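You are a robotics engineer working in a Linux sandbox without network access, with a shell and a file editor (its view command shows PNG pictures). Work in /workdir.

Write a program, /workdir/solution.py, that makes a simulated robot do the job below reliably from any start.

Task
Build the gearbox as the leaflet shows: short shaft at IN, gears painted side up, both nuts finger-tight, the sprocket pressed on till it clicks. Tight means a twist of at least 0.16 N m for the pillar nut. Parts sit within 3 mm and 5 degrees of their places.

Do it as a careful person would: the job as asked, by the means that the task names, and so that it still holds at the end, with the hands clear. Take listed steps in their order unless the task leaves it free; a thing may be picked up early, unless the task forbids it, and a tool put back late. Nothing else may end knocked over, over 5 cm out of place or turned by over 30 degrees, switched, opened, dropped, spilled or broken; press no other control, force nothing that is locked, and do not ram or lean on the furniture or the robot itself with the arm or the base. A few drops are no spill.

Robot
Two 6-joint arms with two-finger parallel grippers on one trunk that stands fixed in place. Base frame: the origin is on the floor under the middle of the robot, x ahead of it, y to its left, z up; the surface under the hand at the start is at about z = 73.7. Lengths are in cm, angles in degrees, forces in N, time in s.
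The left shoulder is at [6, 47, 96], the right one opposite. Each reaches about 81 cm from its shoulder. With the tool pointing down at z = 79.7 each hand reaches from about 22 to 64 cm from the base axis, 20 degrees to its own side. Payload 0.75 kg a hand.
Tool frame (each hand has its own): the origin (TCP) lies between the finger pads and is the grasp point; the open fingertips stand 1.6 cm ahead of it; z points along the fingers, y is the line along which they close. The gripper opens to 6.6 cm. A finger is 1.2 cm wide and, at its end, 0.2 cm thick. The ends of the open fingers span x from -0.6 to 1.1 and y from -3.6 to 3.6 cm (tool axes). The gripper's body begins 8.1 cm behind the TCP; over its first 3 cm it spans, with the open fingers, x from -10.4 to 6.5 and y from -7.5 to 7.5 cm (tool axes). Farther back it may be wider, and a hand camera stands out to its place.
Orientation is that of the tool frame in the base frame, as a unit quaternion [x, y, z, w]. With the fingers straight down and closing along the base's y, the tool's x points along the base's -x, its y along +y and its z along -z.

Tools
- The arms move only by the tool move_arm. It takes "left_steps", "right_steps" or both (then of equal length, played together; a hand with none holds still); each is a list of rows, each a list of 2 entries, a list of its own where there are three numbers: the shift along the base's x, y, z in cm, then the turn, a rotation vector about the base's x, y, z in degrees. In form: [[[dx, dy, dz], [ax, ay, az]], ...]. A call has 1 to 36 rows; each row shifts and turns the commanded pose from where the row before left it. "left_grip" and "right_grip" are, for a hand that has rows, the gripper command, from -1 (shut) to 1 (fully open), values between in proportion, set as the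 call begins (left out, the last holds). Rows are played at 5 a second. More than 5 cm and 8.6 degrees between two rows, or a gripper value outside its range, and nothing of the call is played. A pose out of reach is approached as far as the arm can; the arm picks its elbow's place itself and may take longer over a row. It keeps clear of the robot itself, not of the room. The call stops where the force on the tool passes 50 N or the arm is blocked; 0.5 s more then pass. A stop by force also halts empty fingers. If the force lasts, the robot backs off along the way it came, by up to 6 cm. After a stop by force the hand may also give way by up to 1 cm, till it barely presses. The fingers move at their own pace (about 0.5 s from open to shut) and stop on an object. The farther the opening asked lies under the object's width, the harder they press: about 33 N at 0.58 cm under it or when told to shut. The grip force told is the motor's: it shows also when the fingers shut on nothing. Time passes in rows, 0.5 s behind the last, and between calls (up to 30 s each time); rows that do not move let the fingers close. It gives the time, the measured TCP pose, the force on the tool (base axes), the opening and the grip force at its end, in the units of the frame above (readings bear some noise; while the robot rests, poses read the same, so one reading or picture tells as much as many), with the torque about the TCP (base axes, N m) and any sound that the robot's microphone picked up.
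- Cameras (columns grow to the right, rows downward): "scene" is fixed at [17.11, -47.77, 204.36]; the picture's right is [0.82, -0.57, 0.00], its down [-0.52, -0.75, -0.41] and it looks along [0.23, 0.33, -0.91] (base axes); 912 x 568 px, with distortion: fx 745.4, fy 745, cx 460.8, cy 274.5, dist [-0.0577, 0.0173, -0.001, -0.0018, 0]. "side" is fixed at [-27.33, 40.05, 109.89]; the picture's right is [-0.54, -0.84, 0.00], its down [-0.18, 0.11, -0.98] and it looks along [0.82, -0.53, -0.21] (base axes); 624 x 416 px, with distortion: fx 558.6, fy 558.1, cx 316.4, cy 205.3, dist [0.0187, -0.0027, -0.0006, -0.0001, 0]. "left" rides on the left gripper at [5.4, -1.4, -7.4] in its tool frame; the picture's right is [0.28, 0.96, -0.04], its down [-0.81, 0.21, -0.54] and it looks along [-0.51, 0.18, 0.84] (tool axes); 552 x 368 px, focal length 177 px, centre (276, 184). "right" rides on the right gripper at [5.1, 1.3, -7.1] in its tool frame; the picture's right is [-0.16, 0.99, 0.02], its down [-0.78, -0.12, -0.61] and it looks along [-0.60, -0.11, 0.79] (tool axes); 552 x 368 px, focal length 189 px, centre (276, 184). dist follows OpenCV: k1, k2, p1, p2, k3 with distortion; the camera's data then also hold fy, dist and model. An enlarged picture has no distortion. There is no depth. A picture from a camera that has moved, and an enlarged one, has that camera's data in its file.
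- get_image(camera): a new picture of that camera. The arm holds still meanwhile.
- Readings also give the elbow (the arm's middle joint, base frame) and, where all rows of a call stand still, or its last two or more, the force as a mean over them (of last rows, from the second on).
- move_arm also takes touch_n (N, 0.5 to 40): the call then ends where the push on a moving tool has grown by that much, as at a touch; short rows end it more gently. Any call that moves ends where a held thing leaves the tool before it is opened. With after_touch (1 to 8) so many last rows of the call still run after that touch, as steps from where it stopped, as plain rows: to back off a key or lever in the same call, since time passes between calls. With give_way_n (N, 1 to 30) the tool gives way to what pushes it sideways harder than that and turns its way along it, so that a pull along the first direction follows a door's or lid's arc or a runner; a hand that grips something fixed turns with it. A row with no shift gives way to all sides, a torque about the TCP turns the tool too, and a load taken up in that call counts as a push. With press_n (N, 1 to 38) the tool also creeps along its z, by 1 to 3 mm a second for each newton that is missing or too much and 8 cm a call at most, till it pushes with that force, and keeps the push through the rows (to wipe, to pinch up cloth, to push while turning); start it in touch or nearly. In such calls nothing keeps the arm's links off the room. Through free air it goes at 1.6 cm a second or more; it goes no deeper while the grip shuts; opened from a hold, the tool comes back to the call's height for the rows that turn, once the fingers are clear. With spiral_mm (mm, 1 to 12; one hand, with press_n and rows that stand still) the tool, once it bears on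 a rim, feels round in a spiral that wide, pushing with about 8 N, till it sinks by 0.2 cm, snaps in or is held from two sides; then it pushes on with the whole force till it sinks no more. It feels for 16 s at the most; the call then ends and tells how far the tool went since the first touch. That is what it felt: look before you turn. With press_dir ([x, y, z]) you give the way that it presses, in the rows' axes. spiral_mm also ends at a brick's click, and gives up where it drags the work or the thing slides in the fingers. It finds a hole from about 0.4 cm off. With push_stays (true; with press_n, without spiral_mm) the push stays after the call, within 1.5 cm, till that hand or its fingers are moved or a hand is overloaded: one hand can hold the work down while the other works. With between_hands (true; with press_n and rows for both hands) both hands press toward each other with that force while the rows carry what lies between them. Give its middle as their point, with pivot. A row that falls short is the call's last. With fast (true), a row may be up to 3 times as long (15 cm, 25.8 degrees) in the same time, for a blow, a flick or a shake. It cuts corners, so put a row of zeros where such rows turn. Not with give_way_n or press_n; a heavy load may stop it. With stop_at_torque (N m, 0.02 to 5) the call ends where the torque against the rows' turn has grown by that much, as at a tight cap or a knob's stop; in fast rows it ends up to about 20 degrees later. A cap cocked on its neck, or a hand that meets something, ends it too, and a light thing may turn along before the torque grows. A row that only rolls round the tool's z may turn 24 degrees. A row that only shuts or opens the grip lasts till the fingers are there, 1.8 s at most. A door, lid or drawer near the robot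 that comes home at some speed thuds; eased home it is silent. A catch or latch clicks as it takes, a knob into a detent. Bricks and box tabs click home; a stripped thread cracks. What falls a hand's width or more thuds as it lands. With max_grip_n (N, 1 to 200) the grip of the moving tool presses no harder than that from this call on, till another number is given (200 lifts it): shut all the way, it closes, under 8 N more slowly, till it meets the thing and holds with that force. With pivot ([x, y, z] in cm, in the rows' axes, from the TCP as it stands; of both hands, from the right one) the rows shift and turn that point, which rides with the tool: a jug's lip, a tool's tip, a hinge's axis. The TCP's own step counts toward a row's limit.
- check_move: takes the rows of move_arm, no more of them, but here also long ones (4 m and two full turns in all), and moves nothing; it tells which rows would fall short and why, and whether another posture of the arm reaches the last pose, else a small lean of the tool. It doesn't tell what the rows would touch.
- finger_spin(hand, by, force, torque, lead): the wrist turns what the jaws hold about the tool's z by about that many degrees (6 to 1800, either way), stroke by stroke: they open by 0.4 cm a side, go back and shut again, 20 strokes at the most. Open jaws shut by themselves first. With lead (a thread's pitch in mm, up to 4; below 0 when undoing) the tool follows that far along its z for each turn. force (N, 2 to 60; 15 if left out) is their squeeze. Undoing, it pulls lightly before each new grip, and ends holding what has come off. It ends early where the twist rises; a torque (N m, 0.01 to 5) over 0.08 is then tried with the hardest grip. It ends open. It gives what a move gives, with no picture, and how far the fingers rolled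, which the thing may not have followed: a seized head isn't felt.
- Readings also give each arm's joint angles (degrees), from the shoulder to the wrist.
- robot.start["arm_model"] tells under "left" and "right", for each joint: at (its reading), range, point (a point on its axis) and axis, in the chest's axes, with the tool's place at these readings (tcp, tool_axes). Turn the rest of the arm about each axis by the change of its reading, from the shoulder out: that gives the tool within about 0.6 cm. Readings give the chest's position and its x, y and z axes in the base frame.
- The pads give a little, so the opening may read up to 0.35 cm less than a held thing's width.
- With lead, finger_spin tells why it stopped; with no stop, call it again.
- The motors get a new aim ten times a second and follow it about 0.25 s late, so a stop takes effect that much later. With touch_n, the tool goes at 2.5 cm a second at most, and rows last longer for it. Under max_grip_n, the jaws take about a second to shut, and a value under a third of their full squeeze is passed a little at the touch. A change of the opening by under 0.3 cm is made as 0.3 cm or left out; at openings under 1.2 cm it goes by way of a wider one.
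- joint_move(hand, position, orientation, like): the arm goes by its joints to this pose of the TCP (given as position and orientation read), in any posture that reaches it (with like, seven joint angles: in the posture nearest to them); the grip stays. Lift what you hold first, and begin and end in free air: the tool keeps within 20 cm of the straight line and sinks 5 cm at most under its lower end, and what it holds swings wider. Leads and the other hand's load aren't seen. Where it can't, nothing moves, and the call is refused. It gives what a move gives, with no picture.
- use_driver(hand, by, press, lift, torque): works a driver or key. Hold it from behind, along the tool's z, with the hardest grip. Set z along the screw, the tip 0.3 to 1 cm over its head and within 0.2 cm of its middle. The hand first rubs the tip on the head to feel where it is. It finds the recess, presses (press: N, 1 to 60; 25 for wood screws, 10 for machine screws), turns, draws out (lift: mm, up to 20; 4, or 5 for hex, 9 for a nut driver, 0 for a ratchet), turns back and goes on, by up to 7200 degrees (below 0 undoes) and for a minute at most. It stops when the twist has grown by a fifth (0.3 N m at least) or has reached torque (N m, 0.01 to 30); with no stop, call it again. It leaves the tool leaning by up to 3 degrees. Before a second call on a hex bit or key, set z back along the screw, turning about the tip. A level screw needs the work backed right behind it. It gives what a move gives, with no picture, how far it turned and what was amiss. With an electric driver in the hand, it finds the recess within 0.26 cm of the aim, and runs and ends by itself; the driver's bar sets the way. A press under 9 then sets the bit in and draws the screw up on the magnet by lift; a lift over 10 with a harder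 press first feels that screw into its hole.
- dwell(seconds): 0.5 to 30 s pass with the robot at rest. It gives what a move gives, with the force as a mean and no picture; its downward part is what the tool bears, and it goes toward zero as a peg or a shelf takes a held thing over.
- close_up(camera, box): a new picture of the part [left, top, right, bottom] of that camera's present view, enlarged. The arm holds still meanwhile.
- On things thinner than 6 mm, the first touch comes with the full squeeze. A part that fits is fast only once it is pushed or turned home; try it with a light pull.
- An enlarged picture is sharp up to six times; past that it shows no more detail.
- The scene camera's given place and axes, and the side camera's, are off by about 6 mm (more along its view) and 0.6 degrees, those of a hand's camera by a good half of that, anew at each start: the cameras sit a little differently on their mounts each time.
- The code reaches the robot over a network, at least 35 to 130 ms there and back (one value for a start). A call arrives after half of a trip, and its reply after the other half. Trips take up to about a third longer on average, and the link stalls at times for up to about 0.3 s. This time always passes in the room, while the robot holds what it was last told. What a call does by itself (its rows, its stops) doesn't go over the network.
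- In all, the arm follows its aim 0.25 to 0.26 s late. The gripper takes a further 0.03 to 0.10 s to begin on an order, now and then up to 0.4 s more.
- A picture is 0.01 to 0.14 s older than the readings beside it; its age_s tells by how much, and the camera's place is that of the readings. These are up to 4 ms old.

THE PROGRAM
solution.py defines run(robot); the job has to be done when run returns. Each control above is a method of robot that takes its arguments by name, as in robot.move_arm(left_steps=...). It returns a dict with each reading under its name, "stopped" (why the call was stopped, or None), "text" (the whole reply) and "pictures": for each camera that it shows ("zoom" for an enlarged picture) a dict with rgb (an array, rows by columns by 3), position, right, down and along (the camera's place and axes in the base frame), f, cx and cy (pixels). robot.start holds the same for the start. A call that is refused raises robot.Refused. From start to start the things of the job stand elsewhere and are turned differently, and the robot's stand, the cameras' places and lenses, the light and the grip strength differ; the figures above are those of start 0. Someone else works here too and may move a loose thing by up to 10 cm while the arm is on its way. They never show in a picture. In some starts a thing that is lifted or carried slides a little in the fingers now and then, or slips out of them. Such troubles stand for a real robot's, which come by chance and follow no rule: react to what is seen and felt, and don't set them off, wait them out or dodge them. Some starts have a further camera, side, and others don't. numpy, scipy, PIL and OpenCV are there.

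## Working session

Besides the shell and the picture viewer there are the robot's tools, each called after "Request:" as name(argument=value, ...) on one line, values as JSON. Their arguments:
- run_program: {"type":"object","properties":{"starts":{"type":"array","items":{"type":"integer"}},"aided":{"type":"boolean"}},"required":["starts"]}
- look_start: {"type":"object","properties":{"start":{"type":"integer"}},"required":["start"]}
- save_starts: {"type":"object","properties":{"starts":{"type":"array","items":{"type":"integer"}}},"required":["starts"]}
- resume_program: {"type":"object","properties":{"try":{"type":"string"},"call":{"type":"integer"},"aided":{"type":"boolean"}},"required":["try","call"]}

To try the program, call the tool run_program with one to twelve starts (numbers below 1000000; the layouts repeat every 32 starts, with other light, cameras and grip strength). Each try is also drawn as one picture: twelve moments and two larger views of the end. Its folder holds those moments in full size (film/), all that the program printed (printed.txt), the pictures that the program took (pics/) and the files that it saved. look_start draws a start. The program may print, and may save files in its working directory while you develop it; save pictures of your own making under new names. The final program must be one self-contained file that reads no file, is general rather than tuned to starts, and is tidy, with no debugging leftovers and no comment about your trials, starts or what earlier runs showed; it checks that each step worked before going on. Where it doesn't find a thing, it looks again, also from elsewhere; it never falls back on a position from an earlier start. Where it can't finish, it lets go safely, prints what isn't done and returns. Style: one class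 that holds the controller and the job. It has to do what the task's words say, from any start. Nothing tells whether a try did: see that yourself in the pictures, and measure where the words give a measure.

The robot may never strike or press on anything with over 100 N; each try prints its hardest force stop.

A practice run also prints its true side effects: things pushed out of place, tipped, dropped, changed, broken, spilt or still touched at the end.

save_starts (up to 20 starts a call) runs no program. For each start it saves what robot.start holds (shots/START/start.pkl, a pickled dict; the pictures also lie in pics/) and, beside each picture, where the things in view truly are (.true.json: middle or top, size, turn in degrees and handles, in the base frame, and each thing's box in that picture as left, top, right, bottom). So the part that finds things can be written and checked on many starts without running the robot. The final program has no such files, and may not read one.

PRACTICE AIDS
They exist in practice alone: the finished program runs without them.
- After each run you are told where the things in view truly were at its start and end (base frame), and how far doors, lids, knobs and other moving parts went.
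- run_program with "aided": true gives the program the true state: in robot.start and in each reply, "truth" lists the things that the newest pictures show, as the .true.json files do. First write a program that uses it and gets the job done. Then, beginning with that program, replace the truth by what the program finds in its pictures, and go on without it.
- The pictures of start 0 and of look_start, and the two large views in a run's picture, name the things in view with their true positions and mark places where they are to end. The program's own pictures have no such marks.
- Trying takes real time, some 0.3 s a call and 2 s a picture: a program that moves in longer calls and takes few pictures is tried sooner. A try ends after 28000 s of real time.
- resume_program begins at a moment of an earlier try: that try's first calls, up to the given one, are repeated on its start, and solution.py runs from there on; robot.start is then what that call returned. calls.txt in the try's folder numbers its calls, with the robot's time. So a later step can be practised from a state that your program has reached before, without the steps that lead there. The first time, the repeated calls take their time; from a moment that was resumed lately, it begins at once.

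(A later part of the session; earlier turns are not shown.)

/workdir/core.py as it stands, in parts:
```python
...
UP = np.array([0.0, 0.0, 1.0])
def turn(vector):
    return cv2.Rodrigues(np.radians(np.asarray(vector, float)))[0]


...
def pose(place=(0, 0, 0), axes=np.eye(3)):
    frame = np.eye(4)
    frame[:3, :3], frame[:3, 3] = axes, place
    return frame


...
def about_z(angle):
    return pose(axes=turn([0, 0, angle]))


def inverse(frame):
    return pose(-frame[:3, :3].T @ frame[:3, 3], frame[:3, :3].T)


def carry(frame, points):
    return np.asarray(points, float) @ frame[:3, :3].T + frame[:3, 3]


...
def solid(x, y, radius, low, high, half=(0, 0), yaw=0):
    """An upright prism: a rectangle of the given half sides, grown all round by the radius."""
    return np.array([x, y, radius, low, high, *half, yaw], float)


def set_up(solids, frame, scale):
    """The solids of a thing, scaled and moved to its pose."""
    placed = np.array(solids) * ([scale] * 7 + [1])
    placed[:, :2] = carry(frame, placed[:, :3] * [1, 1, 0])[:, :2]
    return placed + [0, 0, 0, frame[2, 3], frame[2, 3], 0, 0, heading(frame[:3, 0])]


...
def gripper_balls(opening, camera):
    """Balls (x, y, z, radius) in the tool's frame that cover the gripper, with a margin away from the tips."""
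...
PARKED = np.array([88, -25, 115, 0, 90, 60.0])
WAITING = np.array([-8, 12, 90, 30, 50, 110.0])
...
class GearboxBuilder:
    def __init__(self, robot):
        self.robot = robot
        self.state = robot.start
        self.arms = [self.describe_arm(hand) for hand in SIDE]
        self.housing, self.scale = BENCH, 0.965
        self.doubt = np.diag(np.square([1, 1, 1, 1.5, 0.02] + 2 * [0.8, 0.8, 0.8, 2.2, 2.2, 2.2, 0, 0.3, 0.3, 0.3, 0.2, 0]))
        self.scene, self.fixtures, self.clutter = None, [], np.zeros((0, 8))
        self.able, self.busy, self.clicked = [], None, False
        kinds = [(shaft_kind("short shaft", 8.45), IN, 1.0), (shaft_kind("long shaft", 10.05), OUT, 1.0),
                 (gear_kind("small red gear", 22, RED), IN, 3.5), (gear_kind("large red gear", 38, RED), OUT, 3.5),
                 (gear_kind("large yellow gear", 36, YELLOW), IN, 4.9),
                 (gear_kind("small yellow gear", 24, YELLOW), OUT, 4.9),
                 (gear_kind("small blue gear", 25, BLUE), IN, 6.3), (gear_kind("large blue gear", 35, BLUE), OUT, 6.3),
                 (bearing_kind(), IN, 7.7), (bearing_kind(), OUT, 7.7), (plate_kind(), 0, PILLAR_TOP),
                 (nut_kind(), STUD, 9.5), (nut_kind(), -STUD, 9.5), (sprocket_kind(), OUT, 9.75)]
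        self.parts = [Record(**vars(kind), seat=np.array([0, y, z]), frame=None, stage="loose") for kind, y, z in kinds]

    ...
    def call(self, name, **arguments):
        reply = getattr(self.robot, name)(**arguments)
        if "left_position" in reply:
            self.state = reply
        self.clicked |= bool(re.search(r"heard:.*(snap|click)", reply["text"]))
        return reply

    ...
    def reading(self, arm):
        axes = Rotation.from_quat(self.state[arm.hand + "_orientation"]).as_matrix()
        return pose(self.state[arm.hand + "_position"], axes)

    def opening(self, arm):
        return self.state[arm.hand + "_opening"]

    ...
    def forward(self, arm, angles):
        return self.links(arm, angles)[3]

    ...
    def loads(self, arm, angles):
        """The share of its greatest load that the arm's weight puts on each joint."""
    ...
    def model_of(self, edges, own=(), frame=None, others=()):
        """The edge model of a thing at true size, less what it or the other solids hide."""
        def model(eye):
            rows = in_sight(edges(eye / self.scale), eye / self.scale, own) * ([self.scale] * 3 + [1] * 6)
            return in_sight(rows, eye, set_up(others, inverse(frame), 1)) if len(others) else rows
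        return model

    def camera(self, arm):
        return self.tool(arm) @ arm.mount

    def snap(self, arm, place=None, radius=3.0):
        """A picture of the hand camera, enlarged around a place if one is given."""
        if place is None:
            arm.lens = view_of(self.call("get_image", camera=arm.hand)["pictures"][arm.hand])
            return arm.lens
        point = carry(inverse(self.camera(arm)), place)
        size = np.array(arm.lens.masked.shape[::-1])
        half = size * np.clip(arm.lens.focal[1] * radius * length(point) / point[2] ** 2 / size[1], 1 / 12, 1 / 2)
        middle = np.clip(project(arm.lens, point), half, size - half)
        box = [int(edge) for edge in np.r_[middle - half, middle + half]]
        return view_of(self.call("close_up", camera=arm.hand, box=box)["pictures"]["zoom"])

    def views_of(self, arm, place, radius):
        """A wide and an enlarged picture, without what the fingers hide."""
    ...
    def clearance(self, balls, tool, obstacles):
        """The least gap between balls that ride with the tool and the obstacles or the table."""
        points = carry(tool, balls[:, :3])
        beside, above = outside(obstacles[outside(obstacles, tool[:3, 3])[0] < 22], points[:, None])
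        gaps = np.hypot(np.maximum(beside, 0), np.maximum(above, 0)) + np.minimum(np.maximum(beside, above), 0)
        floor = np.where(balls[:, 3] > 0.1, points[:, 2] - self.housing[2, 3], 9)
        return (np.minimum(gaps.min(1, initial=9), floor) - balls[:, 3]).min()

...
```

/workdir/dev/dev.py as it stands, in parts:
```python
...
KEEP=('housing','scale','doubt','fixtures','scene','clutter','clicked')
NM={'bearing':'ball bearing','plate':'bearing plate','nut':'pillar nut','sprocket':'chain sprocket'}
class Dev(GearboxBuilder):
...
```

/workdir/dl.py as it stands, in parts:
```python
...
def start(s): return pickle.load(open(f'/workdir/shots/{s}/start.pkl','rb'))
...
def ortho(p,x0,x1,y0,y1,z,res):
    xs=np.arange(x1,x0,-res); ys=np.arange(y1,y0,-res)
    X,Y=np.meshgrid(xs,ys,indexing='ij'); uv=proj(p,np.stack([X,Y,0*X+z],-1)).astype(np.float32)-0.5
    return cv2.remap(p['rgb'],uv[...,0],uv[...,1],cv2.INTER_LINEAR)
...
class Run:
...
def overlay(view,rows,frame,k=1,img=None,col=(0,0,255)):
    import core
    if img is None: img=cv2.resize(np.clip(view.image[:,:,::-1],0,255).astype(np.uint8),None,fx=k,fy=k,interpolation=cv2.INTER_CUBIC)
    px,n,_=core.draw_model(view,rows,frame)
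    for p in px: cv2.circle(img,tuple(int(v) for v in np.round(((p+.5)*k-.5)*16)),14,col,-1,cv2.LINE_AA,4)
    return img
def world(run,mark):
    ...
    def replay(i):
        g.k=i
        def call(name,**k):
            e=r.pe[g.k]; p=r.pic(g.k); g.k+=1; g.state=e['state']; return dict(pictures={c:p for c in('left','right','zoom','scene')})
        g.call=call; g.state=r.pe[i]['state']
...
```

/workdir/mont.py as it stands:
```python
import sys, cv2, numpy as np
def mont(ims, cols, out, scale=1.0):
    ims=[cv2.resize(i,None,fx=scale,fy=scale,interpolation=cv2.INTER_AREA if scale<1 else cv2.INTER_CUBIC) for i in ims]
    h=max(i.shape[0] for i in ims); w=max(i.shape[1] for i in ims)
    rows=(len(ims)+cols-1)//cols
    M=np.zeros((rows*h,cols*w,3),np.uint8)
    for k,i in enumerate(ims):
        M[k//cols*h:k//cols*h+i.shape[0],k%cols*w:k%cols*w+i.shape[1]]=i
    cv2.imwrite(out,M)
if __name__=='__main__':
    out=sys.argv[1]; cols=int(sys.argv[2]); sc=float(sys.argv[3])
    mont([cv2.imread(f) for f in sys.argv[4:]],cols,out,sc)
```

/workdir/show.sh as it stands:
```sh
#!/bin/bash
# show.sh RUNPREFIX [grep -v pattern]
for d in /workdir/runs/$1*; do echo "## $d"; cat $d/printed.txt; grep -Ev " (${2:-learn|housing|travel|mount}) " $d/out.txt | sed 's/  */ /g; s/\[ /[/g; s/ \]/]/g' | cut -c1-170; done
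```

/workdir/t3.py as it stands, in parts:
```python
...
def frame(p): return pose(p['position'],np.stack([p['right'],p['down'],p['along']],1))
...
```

```bash
cd /workdir && ./show.sh 023_start6 'learn|found' | sed -n '/MARK p10/,/SETBACK/p' | cut -c1-135; ./show.sh 023_start9 'learn|found' | sed -n '/MARK p5/,/SETBACK/p' | cut -c1-135;  ./show.sh 023_start3 'learn|found' | sed -n '/MARK p4/,/SETBACK/p' | cut -c1-135;  ./show.sh 023_start14 'learn|found|housing' | sed -n '/MARK p10/,/SETBACK/p' | cut -c1-135; grep leaflet runs/023*/out.txt | sed 's/.*start//'; python3 - <<'E'
from dl import *
r=Run('023_start9'); print([t for t in r.pe[-1]['truth'] if t['name']=='small yellow gear'])
ims=[]
for s,p in ((6,168),(9,len(r.pe)-1),(7,225)):
    r=Run(f'023_start{s}'); im=cv2.imread(r.files[p]); 
    if s!=6:
        h,w=im.shape[:2]; im=im[h//4:3*h//4,w//4:3*w//4]
    ims.append(cv2.resize(im,(600,400)))
r=Run('023_start14'); ims.append(cv2.resize(cv2.imread(r.files[-1]),(600,400)))
mont(ims,2,'tmp/a.png')
last=None
for e in r.log:
    for t in e.get('truth') or []:
        if t['name']=='valve gear leaflet' and t['centre']!=last: print(e['n'],t['centre'],t['yaw'],t['size']); last=t['centre']
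E
```

```text
375 p166 MARK p10 t=584
375 p166 ===== plate left 30 1.7
375 p166 travel right 1 3.7 28
376 p166 travel left 1 5.0 50
380 p168 housing left 0.83 157 [0.04 0.13 0.07] [0.41 -0.68 0.61]
380 p168 spot plate 0.95 0.72 176 [33.84 2.04 74.67] [-0.09 0.06 -0.25]
383 p170 housing left 1.00 13 [-0. 0. -0.] [-0.06 -0.01 0.09]
383 p170 spot plate 0.86 0.67 176 [33.88 2.01 74.71] [0.04 -0.03 0.04]
389 p170 SETBACK the fingers don't get down beside the plate
251 p125 MARK p5 t=401
251 p125 ===== small yellow gear right 30 1.4
251 p125 travel right 1 3.6 15
254 p127 housing right 0.81 165 [-0.02 0.06 0.06] [0.25 0.25 0.13]
254 p127 spot small yellow gear 0.97 1.00 108 [36.47 -7.28 74.16] [-0.04 -0.01 0.]
257 p129 housing right 0.89 61 [0. 0. 0.01] [0.28 0.01 0.03]
257 p129 spot small yellow gear 0.96 1.00 108 [36.47 -7.34 74.16] [0. -0.06 -0.01]
259 p129 at grasp [-0. -0.01 0.06] [0.04 0.04 0.11 0.06 -0.28 -0.21]
260 p129 gripped 2.99 3.16
263 p131 hold 0.96 0.97 196 [0.07 -0. 0.05] [-0.01 0.02 -0.21] [-0.35 0.46 -0.36] TRUE [0.3 0.3 0.] y102 t0
263 p131 housing right 0.89 91 [0.01 0.01 0.05] [0.26 -0.1 0.15]
264 p131 REPLY stopped in row 7 (right hand): the held thing left the tool; the commanded pose is now the measured one []
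264 p131 SETBACK stopped in row 7 (right hand): the held thing left the tool; the commanded pose is now the measured one
229 p107 MARK p4 t=392
229 p107 ===== large yellow gear right 30 2.0
229 p107 travel right 1 2.1 38
233 p109 housing right 0.78 69 [-0.25 -0.63 0.04] [-1.48 3.1 0.17]
233 p109 spot large yellow gear 0.97 1.00 108 [43.73 -33.61 73.27] [-0.04 -0.19 -0.06]
236 p111 housing right 0.00 0 [0. 0. 0.] [0. 0. 0.]
236 p111 spot large yellow gear 0.97 1.00 108 [43.65 -33.57 73.31] [-0.08 0.04 0.04]
237 p111 at grasp [-0.04 -0.14 -0.02] [-0.04 -0.01 -0.15 -0.18 0.22 -0.06]
238 p111 gripped 0.00 5.04
238 p111 SETBACK the fingers missed the large yellow gear
423 p191 MARK p10 t=654
423 p191 ===== plate left 30 2.2
423 p191 travel left 1 2.9 19
426 p193 spot plate 0.93 0.72 176 [34.41 6.49 73.97] [-0.02 0.02 -0.11]
429 p195 spot plate 0.83 0.65 175 [34.36 6.44 74.07] [-0.06 -0.05 0.09]
431 p195 at grasp [-0.07 0.02 -0.03] [-0.08 0.08 -0.04 0.09 -0.04 -0.28]
432 p195 gripped 4.05 4.09
435 p197 hold 0.62 0.63 300 [0.01 0.01 0.03] [1.51 1.14 0.62] [2.99 1.46 1.31] TRUE [0.2 -0.1 0.2] y-107 t0
436 p197 travel left 1 2.7 26
440 p199 hold 0.67 0.68 300 [0.06 -0.04 -0.1] [0.24 -1.4 0.72] [0.54 -1.47 0.9] TRUE [0. -0.2 0.2] y-102 t1
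443 p201 hold 0.65 0.67 296 [-0.04 0.04 0.07] [1.95 1.49 0.35] [2.68 1.58 0.72] TRUE [0.1 -0.4 0.3] y-102 t2
443 p201 SETBACK a move is out of reach
1/out.txt:41 p29 leaflet 58.50 [13.9  3.9] 0.00
11/out.txt:62 p41 leaflet 53.11 [15.95 -6.53] 14.00
12/out.txt:64 p43 leaflet 57.98 [14.71  5.79] -2.00
13/out.txt:57 p37 leaflet 55.14 [17.95  4.14] -8.00
14/out.txt:65 p43 leaflet 60.00 [16.    3.69] -4.00
2/out.txt:62 p41 leaflet 60.00 [17.96 -0.1 ] -8.00
3/out.txt:66 p43 leaflet 59.85 [14.82 -0.38] 2.00
4/out.txt:67 p45 leaflet 58.81 [19.28 -5.1 ] 12.00
6/out.txt:66 p44 leaflet 59.27 [ 12.18 -10.68] 2.00
7/out.txt:65 p43 leaflet 58.61 [18.4   0.11] -10.00
8/out.txt:67 p45 leaflet 56.76 [ 8.45 -9.61] -4.00
9/out.txt:66 p44 leaflet 60.00 [16.1   2.57] 8.00
[{'name': 'small yellow gear', 'centre': [40.2, -6.7, 74.8], 'size': [3.1, 3.1, 1.3], 'yaw': 94.0, 'tilt': 180, 'foot_top_z': [74.2, 75.5]}]
43 [62.6, -56.7, 88.2] -79.0 [44.4, 20.3, 28.0]
242 [63.5, -59.4, 88.2] -81.0 [44.4, 20.3, 28.0]
323 [63.5, -59.6, 88.2] -81.0 [44.4, 20.3, 28.0]
406 [67.4, -58.6, 88.2] -91.0 [44.4, 20.3, 28.0]
```

View /workdir/tmp/a.png

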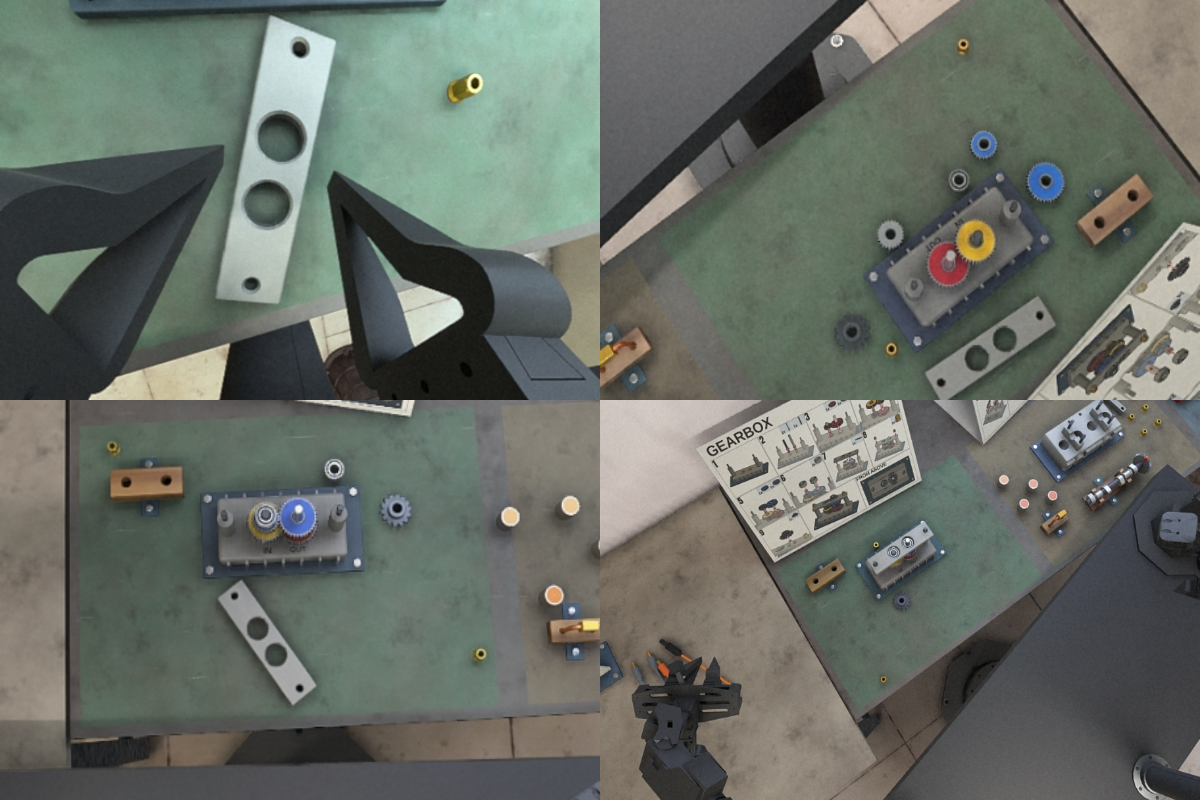

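```bash
cd /workdir && cat > t27.py <<'E'
# least clearance of commanded paths to the true leaflets
from dl import *
import sys; from core import *
def paths(r,g):
    prev=r.start
    for e in r.log:
        if e['name']=='move_arm':
            for a in g.arms:
                rows=e['args'].get(a.hand+'_steps')
                if rows:
                    g.state=prev; T=g.reading(a); P=[]
                    for sh,sw in rows: T=pose(T[:3,3]+sh,turn(sw)@T[:3,:3]); P.append(T)
                    yield e,a,P
        if 'state' in e: prev=e['state']
if __name__=='__main__':
  for d in sys.argv[1:]:
    r,g=world(d,'p0'); L={}
    for e in [r.start]+r.log:
        for t in e.get('truth') or []:
            if 'leaflet' in t['name'] and t['name'] not in L: L[t['name']]=t
    for n,t in L.items():
        F=pose(np.array(t['centre'])-UP*t['size'][2]/2)@about_z(t['yaw']+90)@pose((-t['size'][1]/2,0,0)); D=t['size'][1]
        S=set_up([solid((k+D)/2,0,0,0,t['size'][2]*min(1,k/(.65*t['size'][2])),((D-k)/2,t['size'][0]/2)) for k in np.arange(0.5,D-1,1)],F,1)
        out=sorted([(round(min(g.clearance(gripper_balls(6.6,a.mount[:3,3])*[1,1,1,0.09],T,S) for T in P[::2]+P[-1:]),1),e['n'],a.hand,len(P)) for e,a,P in paths(r,g) if len(P)>5])
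        h=inverse(g.housing)@F
        if out[0][0]<9 or 'valve' in n: print(d[-8:],n[:7],'foot ends',carry(h,[[0,t['size'][0]/2,0],[0,-t['size'][0]/2,0]])[:,:2].round(0).tolist(),[(float(o[0]),*o[1:]) for o in out[:3] if o[0]<6])
E
python3 t27.py runs/023_start{14,1,2,3,4,6,7,8,9,11,12,13}; python3 - <<'E'
from dl import *
from core import *
r,g=world('023_start6','p10'); a=g.arms[0]; print(a.limits.T)
for n in range(383,390):
    e=r.log[n-1]; g.state=e['state']; T=g.reading(a); print(n,T[:3,3],carry(T,[-10.8,0,-12.3]),e['state']['left_contact_force'],np.sum([x[0] for x in e['args'].get('left_steps',[[[0]*3]])],0))
for q in (WAITING,PARKED,[-8,-15,105,20,60,110],[20,-25,112,0,70,90]): print(g.forward(a,q)[:3,3],g.forward(a,q)[:3,2],carry(g.forward(a,q),[-10.8,0,-12.3]))
E
```

```text
_start14 gearbox foot ends [[18.0, 27.0], [15.0, -17.0]] [(3.4, 216, 'right', 8), (3.4, 222, 'right', 7), (4.5, 225, 'right', 8)]
_start14 valve g foot ends [[4.0, -40.0], [22.0, -81.0]] [(-3.5, 380, 'right', 6), (-2.5, 383, 'right', 6), (-2.0, 377, 'right', 7)]
3_start1 gearbox foot ends [[14.0, 26.0], [14.0, -16.0]] [(1.8, 599, 'right', 7), (2.6, 592, 'right', 6), (3.7, 602, 'right', 8)]
3_start2 gearbox foot ends [[21.0, 22.0], [15.0, -20.0]] [(4.7, 297, 'left', 6), (4.8, 380, 'right', 7), (4.9, 374, 'right', 7)]
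3_start3 gearbox foot ends [[14.0, 24.0], [15.0, -21.0]] [(3.8, 367, 'right', 6), (4.0, 359, 'right', 7), (4.6, 198, 'left', 6)]
3_start4 gearbox foot ends [[15.0, 15.0], [24.0, -24.0]] [(4.7, 315, 'left', 6), (4.7, 448, 'left', 6), (4.8, 142, 'right', 6)]
3_start4 valve g foot ends [[17.0, -43.0], [17.0, -83.0]] [(4.7, 315, 'left', 6), (4.7, 448, 'left', 6), (4.8, 142, 'right', 6)]
3_start6 gearbox foot ends [[12.0, 9.0], [13.0, -31.0]] [(3.8, 199, 'right', 6), (4.0, 285, 'right', 6), (4.5, 258, 'left', 7)]
3_start7 gearbox foot ends [[22.0, 20.0], [15.0, -19.0]] [(5.2, 181, 'left', 6), (5.2, 265, 'right', 6), (5.3, 155, 'left', 6)]
3_start7 valve g foot ends [[20.0, -42.0], [12.0, -81.0]] [(5.2, 181, 'left', 6), (5.2, 265, 'right', 6), (5.3, 155, 'left', 6)]
3_start8 gearbox foot ends [[10.0, 11.0], [8.0, -32.0]] [(3.4, 331, 'right', 30), (3.6, 317, 'right', 20), (3.7, 296, 'right', 6)]
3_start9 gearbox foot ends [[13.0, 25.0], [20.0, -17.0]] [(5.0, 196, 'right', 6), (5.1, 166, 'right', 6), (5.1, 199, 'right', 7)]
_start11 gearbox foot ends [[11.0, 12.0], [22.0, -27.0]] [(3.3, 571, 'left', 36), (4.3, 688, 'right', 6), (4.5, 261, 'left', 24)]
_start12 gearbox foot ends [[15.0, 26.0], [14.0, -15.0]] [(2.7, 472, 'left', 7), (2.7, 478, 'left', 6), (3.2, 316, 'left', 6)]
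_start12 valve g foot ends [[25.0, -33.0], [9.0, -71.0]] [(4.7, 208, 'left', 6), (4.9, 805, 'left', 7), (5.0, 683, 'left', 7)]
_start13 gearbox foot ends [[21.0, 24.0], [16.0, -15.0]] [(1.6, 258, 'right', 6), (2.0, 262, 'right', 7), (2.9, 255, 'right', 7)]
[[-175. -104.    2. -175. -105. -175.]
 [ 175.   70.  178.  175.  126.  175.]]
383 [32.59  1.51 79.46] [17.31  4.73 84.38] [-0.8, -0.9, 3.4] [0 0 0]
384 [32.61  1.48 79.37] [17.34  4.72 84.29] [0.4, -1.2, 3.0] [-0.01  0.05 -0.49]
385 [32.61  1.48 79.36] [17.34  4.72 84.28] [-0.2, -0.4, 2.6] [ 0.01  0.05 -0.27]
386 [32.61  1.48 79.36] [17.34  4.72 84.28] [-0.8, -1.4, 3.5] [ 0.01  0.06 -0.26]
387 [32.61  1.48 79.36] [17.34  4.72 84.28] [0.6, -0.6, 3.0] [ 0.01  0.06 -0.26]
388 [32.61  1.48 79.36] [17.34  4.72 84.28] [-1.4, -0.1, 2.8] [ 0.01  0.06 -0.26]
389 [32.61  1.48 79.36] [17.34  4.72 84.28] [0.0, -0.7, 2.5] [ 0.15 -0.04 -2.37]
[ 57.77  46.56 102.23] [ 0.54 -0.31 -0.78] [ 45.87  57.32 105.47]
[  6.78  24.3  105.72] [ 0. -0. -1.] [ 16.32  19.23 118.02]
[ 44.43  46.44 110.26] [ 0.54 -0.22 -0.81] [ 33.42  57.56 115.06]
[ 34.64  36.58 108.88] [ 0.37 -0.13 -0.92] [ 33.82  48.37 120.2 ]
```

```bash
cd /workdir && python3 - <<'E'
from dl import *
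ims=[]
for s in (7,11,1,15):
    p=start(s)['pictures']['scene']; im=ortho(p,-5,35,-75,75,83,0.125)[:,:,::-1].copy()
    im=np.clip(im*1.6,0,255).astype(np.uint8)
    for x in (15,20,25): im[int((35-x)/.125),::6]=(0,0,255)
    ims.append(im[40:240])
cv2.imwrite('tmp/a.png',np.vstack(ims))
E
```

```text
(no output)
```

View /workdir/tmp/a.png

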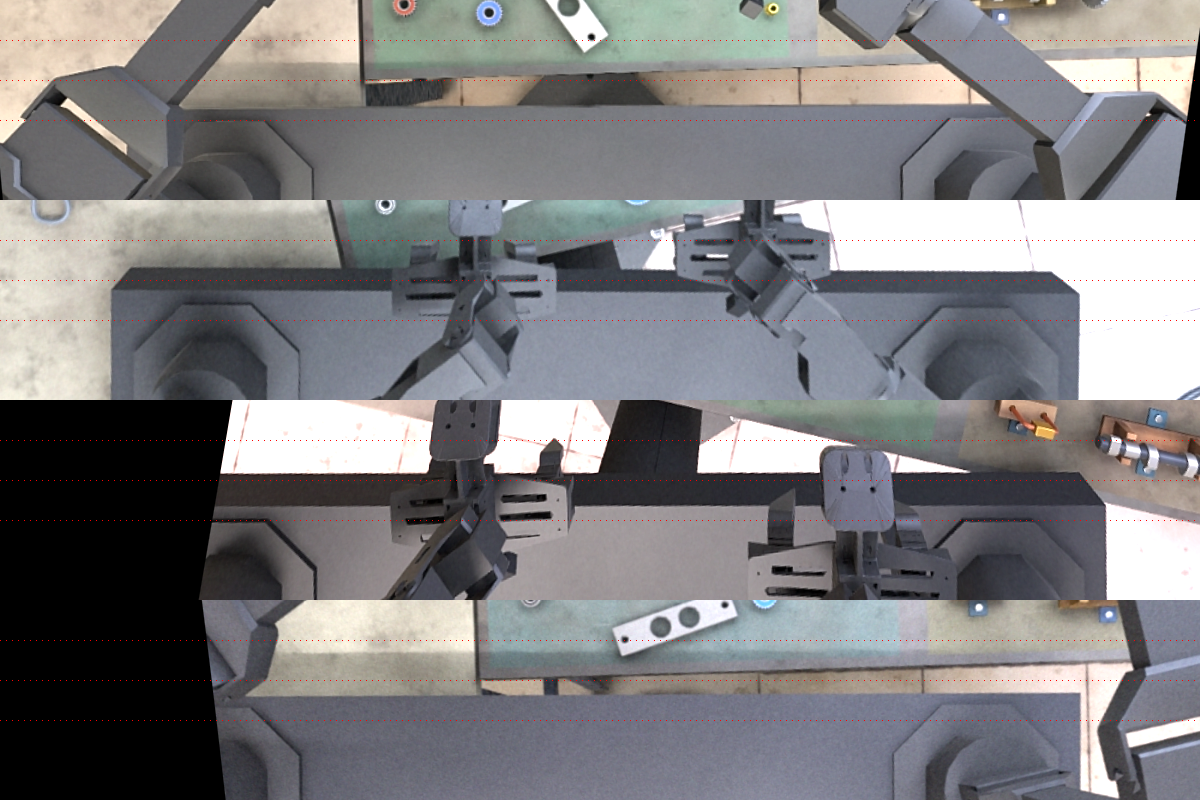

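```bash
cd /workdir
python3 - <<'E'
from dl import *
from core import *
for s,n in((2,481),(14,479),(9,168),(9,264),(3,238)):
    r=Run(f'023_start{s}'); e=r.log[n-1]; h='left' if 'left_steps' in e['args'] else 'right'
    a=[x for x in r.log[:n] if x.get('truth')][-1]['truth']; b=[x for x in r.log[n:] if x.get('truth') and x['name']=='get_image'][0]['truth']
    print(s,n,r.log[n-2]['state'][h+'_position'],e['state'][h+'_position'],e['state'][h+'_opening'],[(t['name'],t['centre'],t['tilt']) for t in b if t['name'] in({2:'ball bearing',14:'bearing plate',3:'large yellow gear'}.get(s,'large red gear' if n==168 else 'small yellow gear'),)])
r,g=world('023_start14','p10'); ims=[]
for i in (193,197,199):
    d=pickle.loads(r.pe[i+2]['snap']); vars(g).update(d['rest'])
    for a,b in zip(g.arms,d['arms']): vars(a).update(b)
    a=g.arms[0]; g.replay(i); p=g.parts[10]; p.frame=d['parts'][10][0]; V=g.views_of(a,p.frame[:3,3],5)
    F=inverse(g.camera(a))@p.frame if i==193 else inverse(a.mount)@a.hold
    ims.append(overlay(V[1],g.model_of(p.edges,p.solids)(inverse(F)[:3,3]),F))
mont(ims[:2],2,'tmp/a.png',700/ims[0].shape[1])
E
```

```text
2 481 [47.27, 10.92, 84.7] [47.21, 11.84, 82.51] 0.0 [('ball bearing', [46.7, 9.7, 83.8], 5), ('ball bearing', [46.0, 13.7, 81.2], 1)]
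14 479 [35.47, 6.7, 79.06] [35.45, 6.72, 84.08] 0.0 [('bearing plate', [34.8, 6.4, 74.8], 0)]
9 168 [36.31, -19.38, 75.9] [36.05, -19.57, 78.73] 0.0 [('large red gear', [35.3, -18.8, 74.8], 0)]
9 264 [37.16, -8.27, 79.15] [36.98, -8.28, 87.24] 0.0 [('small yellow gear', [40.2, -6.7, 74.8], 180)]
3 238 [43.03, -32.83, 75.28] [43.17, -32.69, 75.24] 0.0 [('large yellow gear', [36.5, -26.9, 74.4], 0)]Traceback (most recent call last):
  File "<stdin>", line 9, in <module>
TypeError: a bytes-like object is required, not 'NoneType'
```

View /workdir/tmp/a.png

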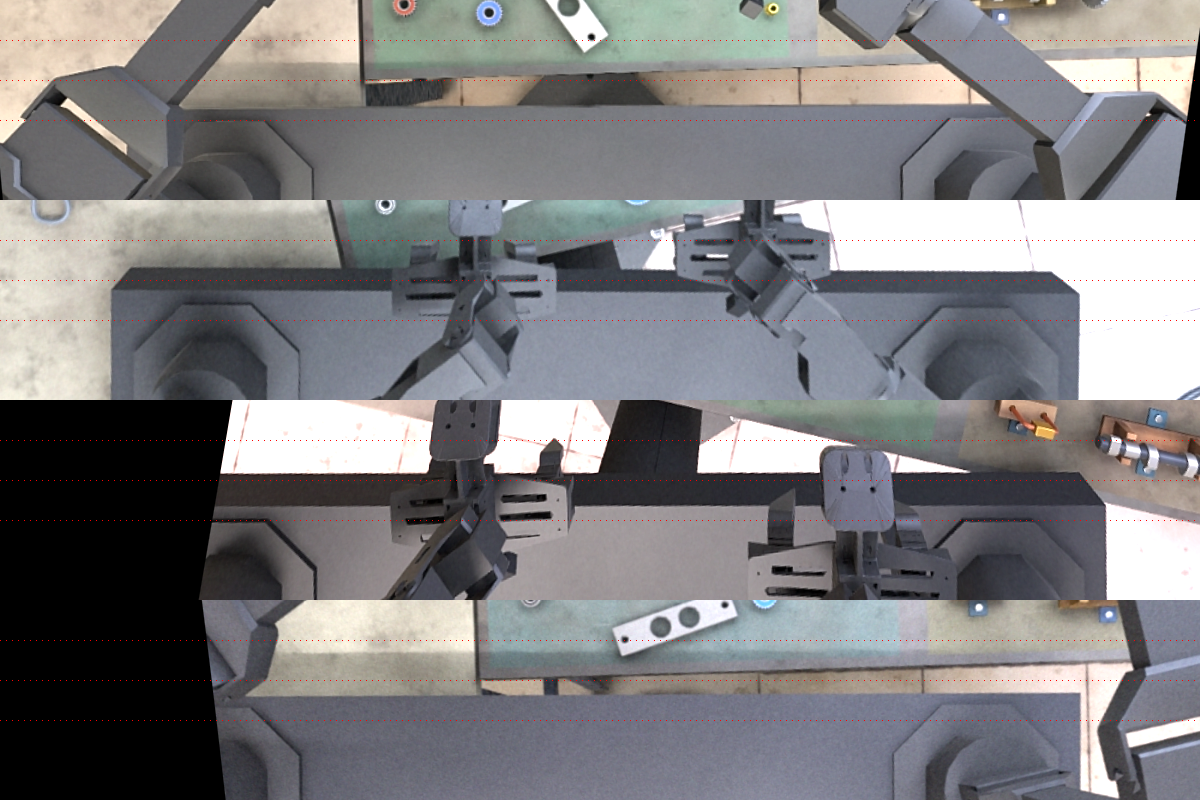

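```bash
cd /workdir && cat >> dl.py <<'E'
def at_pic(r,g,i,after=True):
    "builder state as it was just after (or before) the look that starts with picture i"
    e=next(x for x in r.pe[i+after:] if x.get('snap')); d=pickle.loads(e['snap']); vars(g).update(d['rest'])
    for a,b in zip(g.arms,d['arms']): vars(a).update(b); a.held=g.parts[a.held[0]] if a.held else None
    for p,b in zip(g.parts,d['parts']): p.frame,p.stage=b[:2]
    g.replay(i); return g.arms[r.pe[i]['args']['camera']=='right']
E
python3 - <<'E'
from dl import *
from core import *
r,g=world('023_start14','p10'); ims=[]
for i in (193,197):
    a=at_pic(r,g,i); p=g.parts[10]; V=g.views_of(a,p.frame[:3,3],5)
    F=inverse(g.camera(a))@p.frame if i==193 else inverse(a.mount)@a.hold
    ims.append(overlay(V[1],g.model_of(p.edges,p.solids)(inverse(F)[:3,3]),F,k=2)[:,230:900])
mont(ims[:2],2,'tmp/a.png')
E
```

```text
(no output)
```

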